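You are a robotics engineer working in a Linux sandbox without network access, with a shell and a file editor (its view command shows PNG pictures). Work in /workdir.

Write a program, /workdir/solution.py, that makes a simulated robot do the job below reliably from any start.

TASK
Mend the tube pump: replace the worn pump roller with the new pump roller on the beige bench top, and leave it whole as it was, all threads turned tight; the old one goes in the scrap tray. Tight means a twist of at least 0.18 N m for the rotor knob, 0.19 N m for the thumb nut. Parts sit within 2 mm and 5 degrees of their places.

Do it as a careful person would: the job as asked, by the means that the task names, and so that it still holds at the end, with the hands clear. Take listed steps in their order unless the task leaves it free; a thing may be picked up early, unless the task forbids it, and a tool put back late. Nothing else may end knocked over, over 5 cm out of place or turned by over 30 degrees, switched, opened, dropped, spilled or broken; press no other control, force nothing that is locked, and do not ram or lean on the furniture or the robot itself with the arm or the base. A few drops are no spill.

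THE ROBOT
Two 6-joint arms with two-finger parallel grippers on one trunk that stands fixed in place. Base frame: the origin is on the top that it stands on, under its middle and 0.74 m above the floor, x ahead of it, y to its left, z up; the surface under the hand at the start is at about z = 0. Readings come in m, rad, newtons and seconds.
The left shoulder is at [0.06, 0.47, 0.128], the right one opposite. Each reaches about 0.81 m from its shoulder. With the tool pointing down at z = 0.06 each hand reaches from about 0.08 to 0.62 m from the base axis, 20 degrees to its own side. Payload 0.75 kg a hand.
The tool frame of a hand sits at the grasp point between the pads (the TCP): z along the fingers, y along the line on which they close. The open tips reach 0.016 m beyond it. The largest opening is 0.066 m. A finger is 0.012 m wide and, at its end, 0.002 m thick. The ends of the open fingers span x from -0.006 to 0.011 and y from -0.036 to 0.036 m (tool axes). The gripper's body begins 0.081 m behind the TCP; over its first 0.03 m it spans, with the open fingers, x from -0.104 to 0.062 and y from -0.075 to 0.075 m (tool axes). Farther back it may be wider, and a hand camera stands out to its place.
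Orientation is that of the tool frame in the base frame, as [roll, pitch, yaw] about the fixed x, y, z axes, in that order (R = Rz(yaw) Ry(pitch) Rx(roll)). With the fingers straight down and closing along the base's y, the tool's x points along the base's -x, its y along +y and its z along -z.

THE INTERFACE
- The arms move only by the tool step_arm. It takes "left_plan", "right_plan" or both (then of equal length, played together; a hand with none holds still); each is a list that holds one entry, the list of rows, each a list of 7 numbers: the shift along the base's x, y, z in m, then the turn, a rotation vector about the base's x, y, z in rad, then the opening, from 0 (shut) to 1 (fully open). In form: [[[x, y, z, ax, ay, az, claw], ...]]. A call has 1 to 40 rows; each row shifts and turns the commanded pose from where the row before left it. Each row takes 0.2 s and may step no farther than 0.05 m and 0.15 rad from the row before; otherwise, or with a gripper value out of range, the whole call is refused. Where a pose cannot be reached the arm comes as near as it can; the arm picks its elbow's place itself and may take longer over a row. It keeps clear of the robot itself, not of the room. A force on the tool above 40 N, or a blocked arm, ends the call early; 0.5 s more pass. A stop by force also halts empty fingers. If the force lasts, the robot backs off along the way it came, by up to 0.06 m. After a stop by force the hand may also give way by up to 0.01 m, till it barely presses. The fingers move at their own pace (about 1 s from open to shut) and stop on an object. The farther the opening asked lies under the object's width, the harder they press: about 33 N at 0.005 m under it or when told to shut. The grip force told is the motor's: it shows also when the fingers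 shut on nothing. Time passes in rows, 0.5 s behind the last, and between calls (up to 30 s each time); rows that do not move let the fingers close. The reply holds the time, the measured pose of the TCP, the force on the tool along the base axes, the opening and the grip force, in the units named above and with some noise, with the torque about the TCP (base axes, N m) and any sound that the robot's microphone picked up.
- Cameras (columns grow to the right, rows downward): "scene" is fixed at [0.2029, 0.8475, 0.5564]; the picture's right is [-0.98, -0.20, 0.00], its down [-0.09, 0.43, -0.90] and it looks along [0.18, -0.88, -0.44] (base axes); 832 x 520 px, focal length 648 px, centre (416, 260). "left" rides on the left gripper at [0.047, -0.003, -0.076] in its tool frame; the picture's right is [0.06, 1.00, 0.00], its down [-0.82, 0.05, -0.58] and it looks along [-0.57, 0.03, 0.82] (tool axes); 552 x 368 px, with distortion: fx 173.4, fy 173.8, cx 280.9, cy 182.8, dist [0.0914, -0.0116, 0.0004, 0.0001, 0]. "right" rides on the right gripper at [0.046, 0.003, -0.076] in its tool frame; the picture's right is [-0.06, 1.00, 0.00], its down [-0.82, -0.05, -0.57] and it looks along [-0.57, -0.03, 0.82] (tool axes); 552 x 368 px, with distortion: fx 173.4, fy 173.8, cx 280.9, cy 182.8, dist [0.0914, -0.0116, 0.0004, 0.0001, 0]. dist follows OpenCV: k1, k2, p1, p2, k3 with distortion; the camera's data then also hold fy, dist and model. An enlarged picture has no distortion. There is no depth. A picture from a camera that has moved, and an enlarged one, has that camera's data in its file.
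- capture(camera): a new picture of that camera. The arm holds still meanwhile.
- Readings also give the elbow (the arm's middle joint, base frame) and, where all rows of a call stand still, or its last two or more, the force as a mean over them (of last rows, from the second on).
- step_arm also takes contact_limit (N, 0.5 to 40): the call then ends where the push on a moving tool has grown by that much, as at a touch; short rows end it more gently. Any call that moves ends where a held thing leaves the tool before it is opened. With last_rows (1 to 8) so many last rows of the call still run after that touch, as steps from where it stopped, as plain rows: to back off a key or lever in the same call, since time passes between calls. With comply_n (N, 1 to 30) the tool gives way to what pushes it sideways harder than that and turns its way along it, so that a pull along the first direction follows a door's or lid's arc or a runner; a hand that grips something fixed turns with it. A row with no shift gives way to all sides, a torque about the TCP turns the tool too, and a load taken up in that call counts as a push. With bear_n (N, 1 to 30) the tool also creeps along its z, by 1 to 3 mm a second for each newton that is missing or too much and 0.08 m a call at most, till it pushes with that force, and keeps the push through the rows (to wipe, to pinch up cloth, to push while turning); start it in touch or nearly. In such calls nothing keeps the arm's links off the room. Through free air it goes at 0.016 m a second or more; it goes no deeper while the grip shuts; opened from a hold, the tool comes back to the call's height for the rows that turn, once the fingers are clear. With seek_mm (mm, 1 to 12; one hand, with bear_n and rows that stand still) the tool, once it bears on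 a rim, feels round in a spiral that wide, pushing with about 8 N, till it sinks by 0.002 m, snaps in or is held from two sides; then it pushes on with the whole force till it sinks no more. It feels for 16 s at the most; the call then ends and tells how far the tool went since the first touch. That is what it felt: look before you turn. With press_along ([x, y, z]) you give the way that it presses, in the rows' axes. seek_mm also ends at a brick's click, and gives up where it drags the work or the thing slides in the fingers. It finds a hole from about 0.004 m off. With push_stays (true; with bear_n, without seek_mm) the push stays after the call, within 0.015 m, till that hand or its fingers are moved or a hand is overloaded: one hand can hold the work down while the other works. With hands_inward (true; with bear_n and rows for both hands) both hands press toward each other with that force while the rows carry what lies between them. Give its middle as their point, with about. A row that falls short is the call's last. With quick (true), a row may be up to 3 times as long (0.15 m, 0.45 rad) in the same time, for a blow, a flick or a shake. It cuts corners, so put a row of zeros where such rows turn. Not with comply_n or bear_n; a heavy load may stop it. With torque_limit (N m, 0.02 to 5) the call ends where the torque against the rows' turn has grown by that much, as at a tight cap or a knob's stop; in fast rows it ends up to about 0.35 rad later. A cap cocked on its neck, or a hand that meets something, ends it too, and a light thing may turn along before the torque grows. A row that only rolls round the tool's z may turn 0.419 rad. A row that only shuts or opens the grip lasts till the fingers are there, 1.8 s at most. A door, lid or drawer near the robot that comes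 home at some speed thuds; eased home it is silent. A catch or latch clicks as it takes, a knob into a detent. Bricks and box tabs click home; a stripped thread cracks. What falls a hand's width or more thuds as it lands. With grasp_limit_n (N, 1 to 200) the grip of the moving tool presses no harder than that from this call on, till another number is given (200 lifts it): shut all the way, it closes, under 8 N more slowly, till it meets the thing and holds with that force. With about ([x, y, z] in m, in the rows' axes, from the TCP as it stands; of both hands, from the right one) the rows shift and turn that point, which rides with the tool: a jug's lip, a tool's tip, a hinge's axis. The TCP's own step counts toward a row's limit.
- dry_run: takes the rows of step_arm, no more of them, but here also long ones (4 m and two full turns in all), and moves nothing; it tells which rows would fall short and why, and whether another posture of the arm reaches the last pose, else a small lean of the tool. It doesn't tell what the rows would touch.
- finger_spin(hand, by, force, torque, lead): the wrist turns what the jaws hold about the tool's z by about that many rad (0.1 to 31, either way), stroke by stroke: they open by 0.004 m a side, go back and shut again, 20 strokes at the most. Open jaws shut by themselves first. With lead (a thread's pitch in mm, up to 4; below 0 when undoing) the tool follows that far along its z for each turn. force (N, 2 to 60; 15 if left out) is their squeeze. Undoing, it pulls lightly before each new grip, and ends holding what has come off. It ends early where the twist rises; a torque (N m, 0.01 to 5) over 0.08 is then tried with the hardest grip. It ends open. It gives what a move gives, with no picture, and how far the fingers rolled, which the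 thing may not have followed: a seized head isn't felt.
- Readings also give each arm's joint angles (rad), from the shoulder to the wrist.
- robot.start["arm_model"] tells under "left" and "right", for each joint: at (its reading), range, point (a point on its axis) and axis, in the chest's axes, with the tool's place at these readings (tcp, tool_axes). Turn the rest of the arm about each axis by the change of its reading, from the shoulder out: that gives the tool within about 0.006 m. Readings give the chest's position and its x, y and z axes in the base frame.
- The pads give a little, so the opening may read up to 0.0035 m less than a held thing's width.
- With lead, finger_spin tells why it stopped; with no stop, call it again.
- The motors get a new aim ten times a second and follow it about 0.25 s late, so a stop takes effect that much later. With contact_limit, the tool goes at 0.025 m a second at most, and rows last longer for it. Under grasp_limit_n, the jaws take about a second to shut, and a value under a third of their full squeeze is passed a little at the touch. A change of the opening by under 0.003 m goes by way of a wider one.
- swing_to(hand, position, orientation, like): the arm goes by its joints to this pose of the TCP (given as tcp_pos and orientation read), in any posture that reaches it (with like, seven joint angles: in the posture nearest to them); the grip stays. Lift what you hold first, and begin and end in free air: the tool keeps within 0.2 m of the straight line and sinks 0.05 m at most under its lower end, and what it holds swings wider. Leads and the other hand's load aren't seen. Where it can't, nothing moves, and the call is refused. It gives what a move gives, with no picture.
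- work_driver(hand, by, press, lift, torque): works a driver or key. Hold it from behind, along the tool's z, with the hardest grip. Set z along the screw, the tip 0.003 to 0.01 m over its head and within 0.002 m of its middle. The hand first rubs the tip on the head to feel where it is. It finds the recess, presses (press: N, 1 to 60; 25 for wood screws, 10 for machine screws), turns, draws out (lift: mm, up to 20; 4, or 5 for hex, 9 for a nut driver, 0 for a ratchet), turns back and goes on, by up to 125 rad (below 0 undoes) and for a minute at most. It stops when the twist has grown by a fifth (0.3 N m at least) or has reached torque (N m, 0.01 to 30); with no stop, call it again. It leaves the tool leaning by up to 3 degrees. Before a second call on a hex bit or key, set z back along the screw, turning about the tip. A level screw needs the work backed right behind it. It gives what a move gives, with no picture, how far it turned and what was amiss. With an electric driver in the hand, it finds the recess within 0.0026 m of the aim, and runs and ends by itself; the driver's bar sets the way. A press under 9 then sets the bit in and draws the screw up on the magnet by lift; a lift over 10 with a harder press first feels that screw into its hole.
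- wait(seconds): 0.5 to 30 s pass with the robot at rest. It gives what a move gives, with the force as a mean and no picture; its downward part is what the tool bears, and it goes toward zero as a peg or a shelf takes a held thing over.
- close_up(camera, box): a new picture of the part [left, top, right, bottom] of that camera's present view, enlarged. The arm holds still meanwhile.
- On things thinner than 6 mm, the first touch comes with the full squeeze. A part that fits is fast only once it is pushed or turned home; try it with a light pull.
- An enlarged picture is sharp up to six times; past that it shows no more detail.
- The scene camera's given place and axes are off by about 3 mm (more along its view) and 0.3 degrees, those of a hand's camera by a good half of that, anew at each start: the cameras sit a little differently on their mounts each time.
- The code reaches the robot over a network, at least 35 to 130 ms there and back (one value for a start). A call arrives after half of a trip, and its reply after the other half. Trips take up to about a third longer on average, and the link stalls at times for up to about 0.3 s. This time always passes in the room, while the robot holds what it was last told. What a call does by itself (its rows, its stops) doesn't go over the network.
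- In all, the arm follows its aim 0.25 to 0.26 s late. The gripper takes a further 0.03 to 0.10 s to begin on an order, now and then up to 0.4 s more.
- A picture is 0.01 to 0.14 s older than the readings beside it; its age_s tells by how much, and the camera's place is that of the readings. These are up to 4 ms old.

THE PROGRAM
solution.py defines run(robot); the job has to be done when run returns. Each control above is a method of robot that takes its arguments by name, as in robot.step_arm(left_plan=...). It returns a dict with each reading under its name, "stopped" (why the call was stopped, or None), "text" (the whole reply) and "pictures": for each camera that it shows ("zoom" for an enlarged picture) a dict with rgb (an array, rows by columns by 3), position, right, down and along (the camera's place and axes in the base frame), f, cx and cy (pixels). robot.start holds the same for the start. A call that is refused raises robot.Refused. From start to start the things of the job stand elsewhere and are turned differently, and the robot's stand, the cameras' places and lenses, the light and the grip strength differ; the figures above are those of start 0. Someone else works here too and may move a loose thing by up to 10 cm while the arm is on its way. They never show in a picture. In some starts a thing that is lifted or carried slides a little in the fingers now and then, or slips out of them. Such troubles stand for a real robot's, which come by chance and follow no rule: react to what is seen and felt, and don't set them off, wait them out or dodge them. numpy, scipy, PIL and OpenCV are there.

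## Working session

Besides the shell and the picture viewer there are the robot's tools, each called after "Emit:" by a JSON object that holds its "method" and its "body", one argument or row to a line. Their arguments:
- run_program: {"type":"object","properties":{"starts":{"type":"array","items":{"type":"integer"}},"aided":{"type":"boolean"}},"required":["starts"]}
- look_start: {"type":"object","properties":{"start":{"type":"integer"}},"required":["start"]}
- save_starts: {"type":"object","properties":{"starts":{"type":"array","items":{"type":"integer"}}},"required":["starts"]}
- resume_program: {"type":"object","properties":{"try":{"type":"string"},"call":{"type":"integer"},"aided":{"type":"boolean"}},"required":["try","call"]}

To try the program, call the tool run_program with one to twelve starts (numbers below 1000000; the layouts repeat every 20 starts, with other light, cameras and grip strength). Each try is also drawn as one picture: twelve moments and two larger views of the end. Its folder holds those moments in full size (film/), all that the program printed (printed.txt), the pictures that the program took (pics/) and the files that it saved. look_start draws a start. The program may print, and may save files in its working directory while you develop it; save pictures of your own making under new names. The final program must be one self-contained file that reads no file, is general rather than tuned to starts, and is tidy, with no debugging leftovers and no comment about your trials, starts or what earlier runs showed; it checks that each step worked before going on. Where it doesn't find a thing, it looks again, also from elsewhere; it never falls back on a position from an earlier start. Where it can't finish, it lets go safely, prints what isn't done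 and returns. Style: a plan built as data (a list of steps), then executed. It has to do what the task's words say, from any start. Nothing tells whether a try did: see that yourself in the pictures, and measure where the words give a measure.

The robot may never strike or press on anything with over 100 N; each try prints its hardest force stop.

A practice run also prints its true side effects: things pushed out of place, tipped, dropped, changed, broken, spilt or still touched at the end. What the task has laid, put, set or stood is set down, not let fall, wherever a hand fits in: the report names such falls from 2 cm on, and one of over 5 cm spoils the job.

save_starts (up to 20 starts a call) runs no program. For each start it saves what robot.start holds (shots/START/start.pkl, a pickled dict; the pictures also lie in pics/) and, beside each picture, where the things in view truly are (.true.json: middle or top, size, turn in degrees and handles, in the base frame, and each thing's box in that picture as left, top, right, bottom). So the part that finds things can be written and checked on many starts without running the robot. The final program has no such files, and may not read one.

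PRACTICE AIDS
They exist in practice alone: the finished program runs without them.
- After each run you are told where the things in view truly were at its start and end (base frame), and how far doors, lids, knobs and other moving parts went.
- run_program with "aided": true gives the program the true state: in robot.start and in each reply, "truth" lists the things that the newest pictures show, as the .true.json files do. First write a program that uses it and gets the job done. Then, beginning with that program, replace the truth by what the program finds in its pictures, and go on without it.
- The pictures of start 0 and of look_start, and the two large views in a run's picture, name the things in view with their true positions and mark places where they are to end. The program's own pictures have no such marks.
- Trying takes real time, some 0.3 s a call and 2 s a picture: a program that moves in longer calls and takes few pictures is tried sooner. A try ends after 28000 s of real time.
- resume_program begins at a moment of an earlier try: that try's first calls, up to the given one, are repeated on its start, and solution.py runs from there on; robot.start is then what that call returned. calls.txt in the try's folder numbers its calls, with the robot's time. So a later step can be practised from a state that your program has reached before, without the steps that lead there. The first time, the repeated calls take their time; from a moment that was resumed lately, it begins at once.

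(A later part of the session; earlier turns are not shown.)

View /workdir/runs/050_start606/film.png

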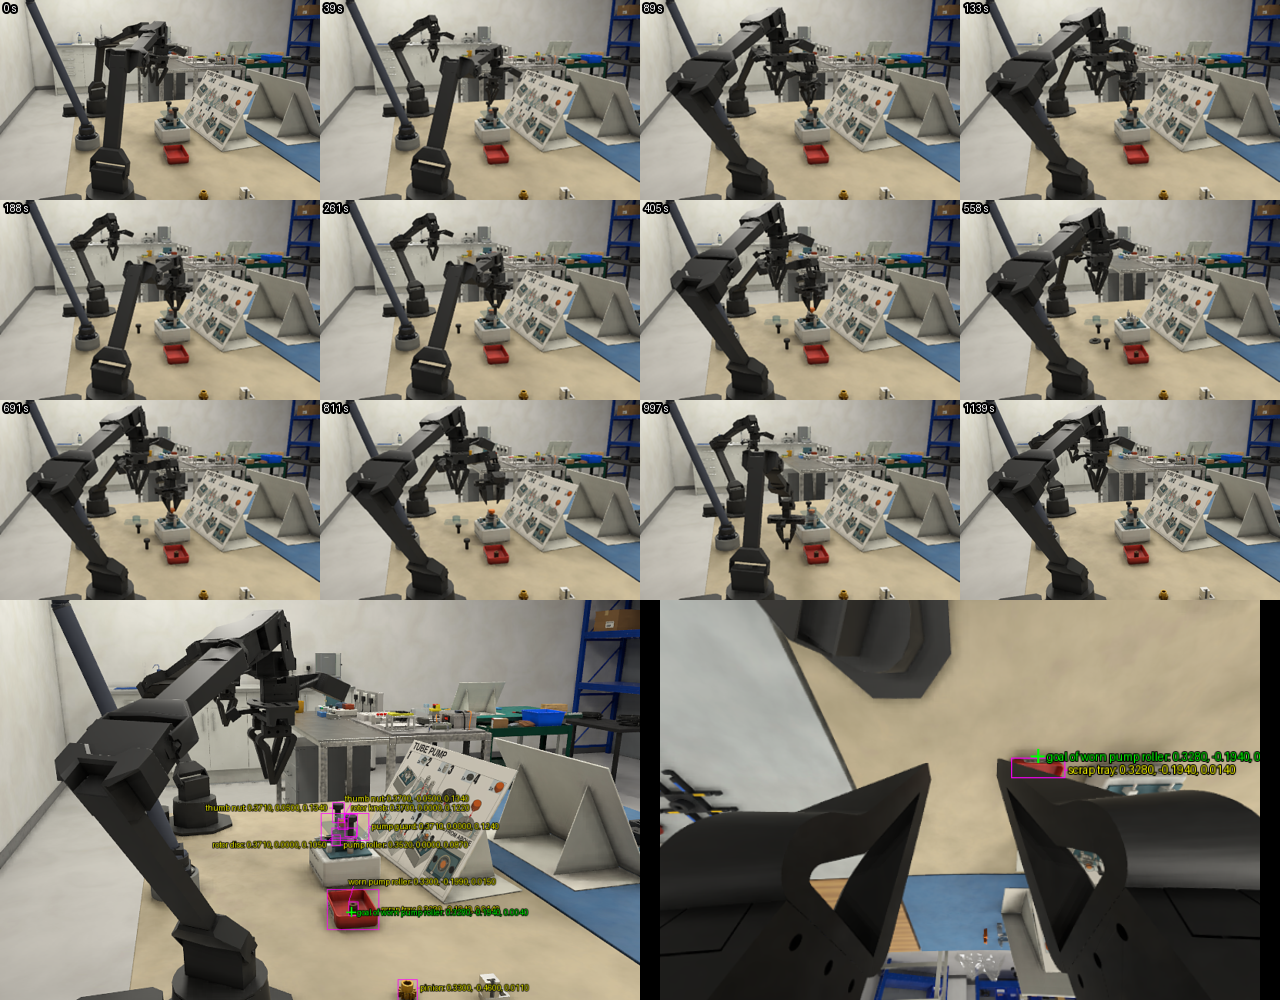

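Emit:
{"method": "run_program", "body": {
  "starts": [612,613,614,615,616,617,618,619]
}}

```text
start 612: the program ran to its end; ended at 1093 s after 870 calls; force stops 0; side effects: none; picture: runs/051_start612/film.png
truly, at the start (base frame, m): pump roller middle [0.156, 0.159, 0.011], turned -167.0 degrees; pump roller middle [0.279, 0.034, 0.087], turned -90.0 degrees; rotor disc middle [0.27, 0.05, 0.105], turned -90.0 degrees; pump guard middle [0.27, 0.05, 0.124], turned -90.0 degrees; rotor knob middle [0.27, 0.05, 0.122], turned -90.0 degrees; thumb nut middle [0.27, 0.1, 0.134], turned -90.0 degrees; thumb nut middle [0.27, 0.0, 0.134], turned -90.0 degrees; worn pump roller middle [0.252, 0.05, 0.087], turned -90.0 degrees; pump scrap top [0.19, -0.139, 0.004], turned -53.0 degrees; leaflet middle [0.495, 0.19, 0.133], turned -85.0 degrees; pump drive middle [0.27, 0.05, 0.06], turned -90.0 degrees; scrap tray middle [0.19, -0.139, 0.014], turned -53.0 degrees; pinion middle [0.23, -0.41, 0.011], turned -88.0 degrees
truly, at the end (base frame, m): pump roller middle [0.252, 0.05, 0.087], turned -109.0 degrees; pump roller middle [0.279, 0.034, 0.087], turned -90.0 degrees; rotor disc middle [0.27, 0.05, 0.105], turned -91.0 degrees; pump guard middle [0.27, 0.05, 0.124], turned -90.0 degrees; rotor knob middle [0.27, 0.05, 0.122], turned 129.0 degrees; thumb nut middle [0.27, 0.1, 0.134], turned 2.0 degrees; thumb nut middle [0.27, 0.0, 0.134], turned -50.0 degrees; worn pump roller middle [0.189, -0.138, 0.015], turned -22.0 degrees; pump scrap top [0.19, -0.139, 0.004], turned -53.0 degrees; pinion middle [0.23, -0.41, 0.011], turned -88.0 degrees; clamp finger middle [0.35, -0.45, 0.018], turned -96.0 degrees; scrap tray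 middle [0.19, -0.139, 0.014], turned -53.0 degrees; pump drive middle [0.27, 0.05, 0.06], turned -90.0 degrees; leaflet middle [0.495, 0.19, 0.133], turned -85.0 degrees
The pump is mended.

start 613: the program ran to its end; ended at 1113 s after 864 calls; force stops 0; side effects: none; picture: runs/051_start613/film.png
truly, at the start (base frame, m): pump roller middle [0.282, 0.227, 0.011], turned 60.0 degrees; pump roller middle [0.329, 0.066, 0.087], turned -90.0 degrees; rotor disc middle [0.32, 0.05, 0.105], turned -90.0 degrees; pump guard middle [0.32, 0.05, 0.124], turned -90.0 degrees; rotor knob middle [0.32, 0.05, 0.122], turned -90.0 degrees; thumb nut middle [0.32, 0.1, 0.134], turned -90.0 degrees; thumb nut middle [0.32, 0.0, 0.134], turned -90.0 degrees; worn pump roller middle [0.302, 0.05, 0.087], turned -90.0 degrees; pump scrap top [0.25, -0.159, 0.004], turned -90.0 degrees; pump drive middle [0.32, 0.05, 0.06], turned -90.0 degrees; scrap tray middle [0.25, -0.159, 0.014], turned -90.0 degrees; leaflet middle [0.551, 0.106, 0.133], turned -88.0 degrees
truly, at the end (base frame, m): pump roller middle [0.302, 0.051, 0.087], turned 63.0 degrees; pump roller middle [0.33, 0.068, 0.087], turned -89.0 degrees; rotor disc middle [0.321, 0.051, 0.105], turned -88.0 degrees; pump guard middle [0.321, 0.051, 0.124], turned -89.0 degrees; rotor knob middle [0.321, 0.051, 0.122], turned -3.0 degrees; thumb nut middle [0.32, 0.101, 0.134], turned -121.0 degrees; thumb nut middle [0.321, 0.001, 0.134], turned -8.0 degrees; worn pump roller middle [0.25, -0.156, 0.015], turned -120.0 degrees; pump scrap top [0.25, -0.159, 0.004], turned -90.0 degrees; pinion middle [0.28, -0.41, 0.011], turned -88.0 degrees; scrap tray middle [0.25, -0.159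, 0.014], turned -90.0 degrees; clamp finger middle [0.4, -0.45, 0.018], turned -96.0 degrees; pump drive middle [0.321, 0.051, 0.06], turned -89.0 degrees
Trouble: stopped in row 11 (left hand): the held thing left the tool; the commanded pose is now the measured one
The pump is mended.

start 614: the program ran to its end; ended at 1021 s after 781 calls; force stops 0; side effects: none; picture: runs/051_start614/film.png
truly, at the start (base frame, m): pump roller middle [0.317, 0.16, 0.011], turned 169.0 degrees; rotor disc middle [0.32, 0.05, 0.105], turned -90.0 degrees; pump guard middle [0.32, 0.05, 0.124], turned -90.0 degrees; rotor knob middle [0.32, 0.05, 0.122], turned -90.0 degrees; thumb nut middle [0.32, 0.1, 0.134], turned -90.0 degrees; thumb nut middle [0.32, 0.0, 0.134], turned -90.0 degrees; worn pump roller middle [0.302, 0.05, 0.087], turned -90.0 degrees; pump scrap top [0.327, -0.215, 0.004], turned -94.0 degrees; pump drive middle [0.32, 0.05, 0.06], turned -90.0 degrees; leaflet middle [0.514, 0.181, 0.133], turned -94.0 degrees; scrap tray middle [0.327, -0.215, 0.014], turned -94.0 degrees; pinion middle [0.28, -0.41, 0.011], turned -88.0 degrees
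truly, at the end (base frame, m): pump roller middle [0.302, 0.05, 0.087], turned -115.0 degrees; pump roller middle [0.329, 0.067, 0.087], turned -89.0 degrees; rotor disc middle [0.32, 0.051, 0.105], turned -89.0 degrees; pump guard middle [0.32, 0.05, 0.124], turned -89.0 degrees; rotor knob middle [0.32, 0.051, 0.122], turned -69.0 degrees; thumb nut middle [0.32, 0.101, 0.134], turned 8.0 degrees; thumb nut middle [0.321, 0.001, 0.134], turned 18.0 degrees; worn pump roller middle [0.33, -0.218, 0.015], turned -126.0 degrees; pump scrap top [0.327, -0.215, 0.004], turned -94.0 degrees; pinion middle [0.28, -0.41, 0.011], turned -88.0 degrees; scrap tray middle [0.327, -0.215, 0.014], turned -94.0 degrees; clamp finger middle [0.4, -0.45, 0.018], turned -96.0 degrees; pump drive middle [0.32, 0.051, 0.06], turned -89.0 degrees
The pump is mended.

start 615: the program ran to its end; ended at 1110 s after 902 calls; force stops 0; side effects: none; picture: runs/051_start615/film.png
truly, at the start (base frame, m): pump roller middle [0.209, -0.084, 0.011], turned 8.0 degrees; pump roller middle [0.329, 0.066, 0.087], turned -90.0 degrees; rotor disc middle [0.32, 0.05, 0.105], turned -90.0 degrees; pump guard middle [0.32, 0.05, 0.124], turned -90.0 degrees; rotor knob middle [0.32, 0.05, 0.122], turned -90.0 degrees; thumb nut middle [0.32, 0.1, 0.134], turned -90.0 degrees; thumb nut middle [0.32, 0.0, 0.134], turned -90.0 degrees; worn pump roller middle [0.301, 0.05, 0.087], turned -90.0 degrees; pump scrap top [0.347, -0.194, 0.004], turned -114.0 degrees; pump drive middle [0.32, 0.05, 0.06], turned -90.0 degrees; scrap tray middle [0.347, -0.194, 0.014], turned -114.0 degrees; leaflet middle [0.54, 0.026, 0.133], turned -88.0 degrees; pinion middle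 [0.28, -0.41, 0.011], turned -88.0 degrees; clamp finger middle [0.4, -0.45, 0.018], turned -96.0 degrees
truly, at the end (base frame, m): pump roller middle [0.305, 0.053, 0.087], turned 52.0 degrees; pump roller middle [0.332, 0.071, 0.087], turned -86.0 degrees; rotor disc middle [0.324, 0.054, 0.105], turned -86.0 degrees; pump guard middle [0.324, 0.053, 0.124], turned -86.0 degrees; rotor knob middle [0.324, 0.054, 0.122], turned -7.0 degrees; thumb nut middle [0.321, 0.104, 0.134], turned 5.0 degrees; thumb nut middle [0.327, 0.004, 0.134], turned -116.0 degrees; worn pump roller middle [0.346, -0.192, 0.015], turned -130.0 degrees; pump scrap top [0.348, -0.193, 0.004], turned -114.0 degrees; pinion middle [0.28, -0.41, 0.011], turned -88.0 degrees; clamp finger middle [0.4, -0.45, 0.018], turned -96.0 degrees; scrap tray middle [0.348, -0.193, 0.014], turned -114.0 degrees; pump drive middle [0.324, 0.054, 0.06], turned -86.0 degrees
Trouble: the new roller is not where it was
The pump is mended.

start 616: the program ran to its end; ended at 1058 s after 849 calls; force stops 0; side effects: none; picture: runs/051_start616/film.png
truly, at the start (base frame, m): pump roller middle [0.427, 0.114, 0.011], turned 60.0 degrees; pump roller middle [0.379, -0.016, 0.087], turned -90.0 degrees; pump roller middle [0.379, 0.016, 0.087], turned -90.0 degrees; rotor disc middle [0.37, 0.0, 0.105], turned -90.0 degrees; pump guard middle [0.37, 0.0, 0.124], turned -90.0 degrees; rotor knob middle [0.37, 0.0, 0.122], turned -90.0 degrees; thumb nut middle [0.37, 0.05, 0.134], turned -90.0 degrees; thumb nut middle [0.37, -0.05, 0.134], turned -90.0 degrees; worn pump roller middle [0.351, 0.0, 0.087], turned -90.0 degrees; pump scrap top [0.38, -0.154, 0.004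], turned -108.0 degrees; scrap tray middle [0.38, -0.154, 0.014], turned -108.0 degrees; pump drive middle [0.37, 0.0, 0.06], turned -90.0 degrees; leaflet middle [0.591, 0.082, 0.133], turned -91.0 degrees; pinion middle [0.33, -0.46, 0.011], turned -88.0 degrees
truly, at the end (base frame, m): pump roller middle [0.354, 0.0, 0.087], turned 153.0 degrees; pump roller middle [0.382, -0.015, 0.087], turned -88.0 degrees; pump roller middle [0.381, 0.017, 0.087], turned -88.0 degrees; rotor disc middle [0.372, 0.0, 0.105], turned -89.0 degrees; pump guard middle [0.372, 0.0, 0.124], turned -88.0 degrees; rotor knob middle [0.373, 0.0, 0.122], turned -1.0 degrees; thumb nut middle [0.371, 0.05, 0.134], turned 1.0 degrees; thumb nut middle [0.374, -0.05, 0.134], turned 4.0 degrees; worn pump roller middle [0.38, -0.153, 0.015], turned -80.0 degrees; pump scrap top [0.38, -0.154, 0.004], turned -108.0 degrees; scrap tray middle [0.38, -0.154, 0.014], turned -108.0 degrees
Trouble: the hand has strayed from the knob
The pump is mended.

start 617: the program ran to its end; ended at 987 s after 795 calls; force stops 0; side effects: none; picture: runs/051_start617/film.png
truly, at the start (base frame, m): pump roller middle [0.322, 0.188, 0.011], turned -97.0 degrees; pump roller middle [0.329, 0.066, 0.087], turned -90.0 degrees; rotor disc middle [0.32, 0.05, 0.105], turned -90.0 degrees; pump guard middle [0.32, 0.05, 0.124], turned -90.0 degrees; rotor knob middle [0.32, 0.05, 0.122], turned -90.0 degrees; thumb nut middle [0.32, 0.1, 0.134], turned -90.0 degrees; thumb nut middle [0.32, 0.0, 0.134], turned -90.0 degrees; worn pump roller middle [0.302, 0.05, 0.087], turned -90.0 degrees; pump scrap top [0.365, -0.217, 0.004], turned -83.0 degrees; pump drive middle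 [0.32, 0.05, 0.06], turned -90.0 degrees; scrap tray middle [0.365, -0.217, 0.014], turned -83.0 degrees; leaflet middle [0.555, 0.081, 0.133], turned -87.0 degrees; pinion middle [0.28, -0.41, 0.011], turned -88.0 degrees
truly, at the end (base frame, m): pump roller middle [0.303, 0.05, 0.087], turned -144.0 degrees; pump roller middle [0.33, 0.033, 0.087], turned -91.0 degrees; pump roller middle [0.331, 0.065, 0.087], turned -91.0 degrees; rotor disc middle [0.321, 0.049, 0.105], turned -92.0 degrees; pump guard middle [0.321, 0.049, 0.124], turned -91.0 degrees; rotor knob middle [0.321, 0.049, 0.122], turned 25.0 degrees; thumb nut middle [0.323, 0.099, 0.134], turned -1.0 degrees; thumb nut middle [0.32, -0.001, 0.134], turned -6.0 degrees; worn pump roller middle [0.364, -0.221, 0.015], turned -114.0 degrees; pump scrap top [0.365, -0.217, 0.004], turned -83.0 degrees; pinion middle [0.28, -0.41, 0.011], turned -88.0 degrees; scrap tray middle [0.365, -0.217, 0.014], turned -83.0 degrees; clamp finger middle [0.4, -0.45, 0.018], turned -96.0 degrees; pump drive middle [0.321, 0.049, 0.06], turned -91.0 degrees
The pump is mended.

start 618: the program ran to its end; ended at 1099 s after 860 calls; force stops 0; side effects: none; picture: runs/051_start618/film.png
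truly, at the start (base frame, m): pump roller middle [0.272, 0.177, 0.011], turned 57.0 degrees; pump roller middle [0.379, 0.034, 0.087], turned -90.0 degrees; rotor disc middle [0.37, 0.05, 0.105], turned -90.0 degrees; pump guard middle [0.37, 0.05, 0.124], turned -90.0 degrees; rotor knob middle [0.37, 0.05, 0.122], turned -90.0 degrees; thumb nut middle [0.37, 0.1, 0.134], turned -90.0 degrees; thumb nut middle [0.37, 0.0, 0.134], turned -90.0 degrees; worn pump roller middle [0.352, 0.05, 0.087], turned -90.0 degrees; pump scrap top [0.404, -0.157, 0.004], turned -109.0 degrees; pump drive middle [0.37, 0.05, 0.06], turned -90.0 degrees; scrap tray middle [0.404, -0.157, 0.014], turned -109.0 degrees; leaflet middle [0.586, 0.063, 0.133], turned -93.0 degrees
truly, at the end (base frame, m): pump roller middle [0.35, 0.048, 0.087], turned 134.0 degrees; pump roller middle [0.378, 0.032, 0.087], turned -89.0 degrees; rotor disc middle [0.368, 0.048, 0.105], turned -89.0 degrees; pump guard middle [0.368, 0.047, 0.124], turned -88.0 degrees; rotor knob middle [0.368, 0.048, 0.122], turned 2.0 degrees; thumb nut middle [0.367, 0.098, 0.134], turned -79.0 degrees; thumb nut middle [0.369, -0.002, 0.134], turned 30.0 degrees; worn pump roller middle [0.407, -0.156, 0.015], turned -111.0 degrees; pump scrap top [0.404, -0.157, 0.004], turned -109.0 degrees; pinion middle [0.33, -0.41, 0.011], turned -88.0 degrees
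The pump is mended.

start 619: the program ran to its end; ended at 1218 s after 984 calls; force stops 0; side effects: none; picture: runs/051_start619/film.png
truly, at the start (base frame, m): pump roller middle [0.23, 0.186, 0.011], turned 51.0 degrees; pump roller middle [0.279, -0.016, 0.087], turned -90.0 degrees; rotor disc middle [0.27, 0.0, 0.105], turned -90.0 degrees; pump guard middle [0.27, 0.0, 0.124], turned -90.0 degrees; rotor knob middle [0.27, 0.0, 0.122], turned -90.0 degrees; thumb nut middle [0.27, 0.05, 0.134], turned -90.0 degrees; thumb nut middle [0.27, -0.05, 0.134], turned -90.0 degrees; worn pump roller middle [0.251, 0.0, 0.087], turned -90.0 degrees; pump scrap top [0.231, -0.175, 0.004], turned -84.0 degrees; pump drive middle [0.27, 0.0, 0.06], turned -90.0 degrees; leaflet middle [0.474, 0.104, 0.133], turned -90.0 degrees; scrap tray middle [0.231, -0.175, 0.014], turned -84.0 degrees; pinion middle [0.23, -0.46, 0.011], turned -88.0 degrees; clamp finger middle [0.35, -0.5, 0.018], turned -96.0 degrees
truly, at the end (base frame, m): pump roller middle [0.251, 0.0, 0.087], turned 97.0 degrees; pump roller middle [0.279, -0.016, 0.087], turned -90.0 degrees; rotor disc middle [0.27, 0.0, 0.105], turned -90.0 degrees; pump guard middle [0.269, 0.001, 0.124], turned -90.0 degrees; rotor knob middle [0.27, 0.0, 0.122], turned -10.0 degrees; thumb nut middle [0.27, 0.05, 0.134], turned 3.0 degrees; thumb nut middle [0.27, -0.05, 0.134], turned 50.0 degrees; worn pump roller middle [0.231, -0.174, 0.015], turned -65.0 degrees; pump scrap top [0.231, -0.175, 0.004], turned -84.0 degrees; pinion middle [0.23, -0.46, 0.011], turned -88.0 degrees; scrap tray middle [0.231, -0.175, 0.014], turned -84.0 degrees
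Trouble: the right nut is not where it was
The pump is mended.
```

```bash
cd /workdir; md5sum solution.py clean_049.py; grep -nE "open\(|pickle|truth|/workdir|/tmp|TODO|debug" solution.py; grep -niE "(#|\"\"\").*(trial|practice|earlier run|start [0-9]|run [0-9])" solution.py; grep -nE "^(import|from) " solution.py; for d in runs/05[01]_start*; do echo "$(basename $d): $(cut -c1-75 $d/printed.txt | tr '\n' '|')"; done
```

```text
383c5aea0af9cade379721081d54316b  solution.py
383c5aea0af9cade379721081d54316b  clean_049.py
10:import contextlib
11:import copy
12:import re
13:from dataclasses import dataclass, replace
15:import cv2
16:import numpy as np
17:from scipy.optimize import least_squares
18:from scipy.spatial.transform import Rotation
050_start600: The pump is mended.|
050_start601: The pump is mended.|
050_start602: The pump is mended.|
050_start603: The pump is mended.|
050_start604: Trouble: stopped in row 13 (left hand): the held thing left the tool; the c|The pump is mended.|
050_start605: Trouble: the disc is not where it was|The pump is mended.|
050_start606: Trouble: stopped in row 11 (left hand): the held thing left the tool; the c|The pump is mended.|
050_start607: The pump is mended.|
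050_start608: The pump is mended.|
050_start609: The pump is mended.|
050_start610: The pump is mended.|
050_start611: The pump is mended.|
051_start612: The pump is mended.|
051_start613: Trouble: stopped in row 11 (left hand): the held thing left the tool; the c|The pump is mended.|
051_start614: The pump is mended.|
051_start615: Trouble: the new roller is not where it was|The pump is mended.|
051_start616: Trouble: the hand has strayed from the knob|The pump is mended.|
051_start617: The pump is mended.|
051_start618: The pump is mended.|
051_start619: Trouble: the right nut is not where it was|The pump is mended.|
```

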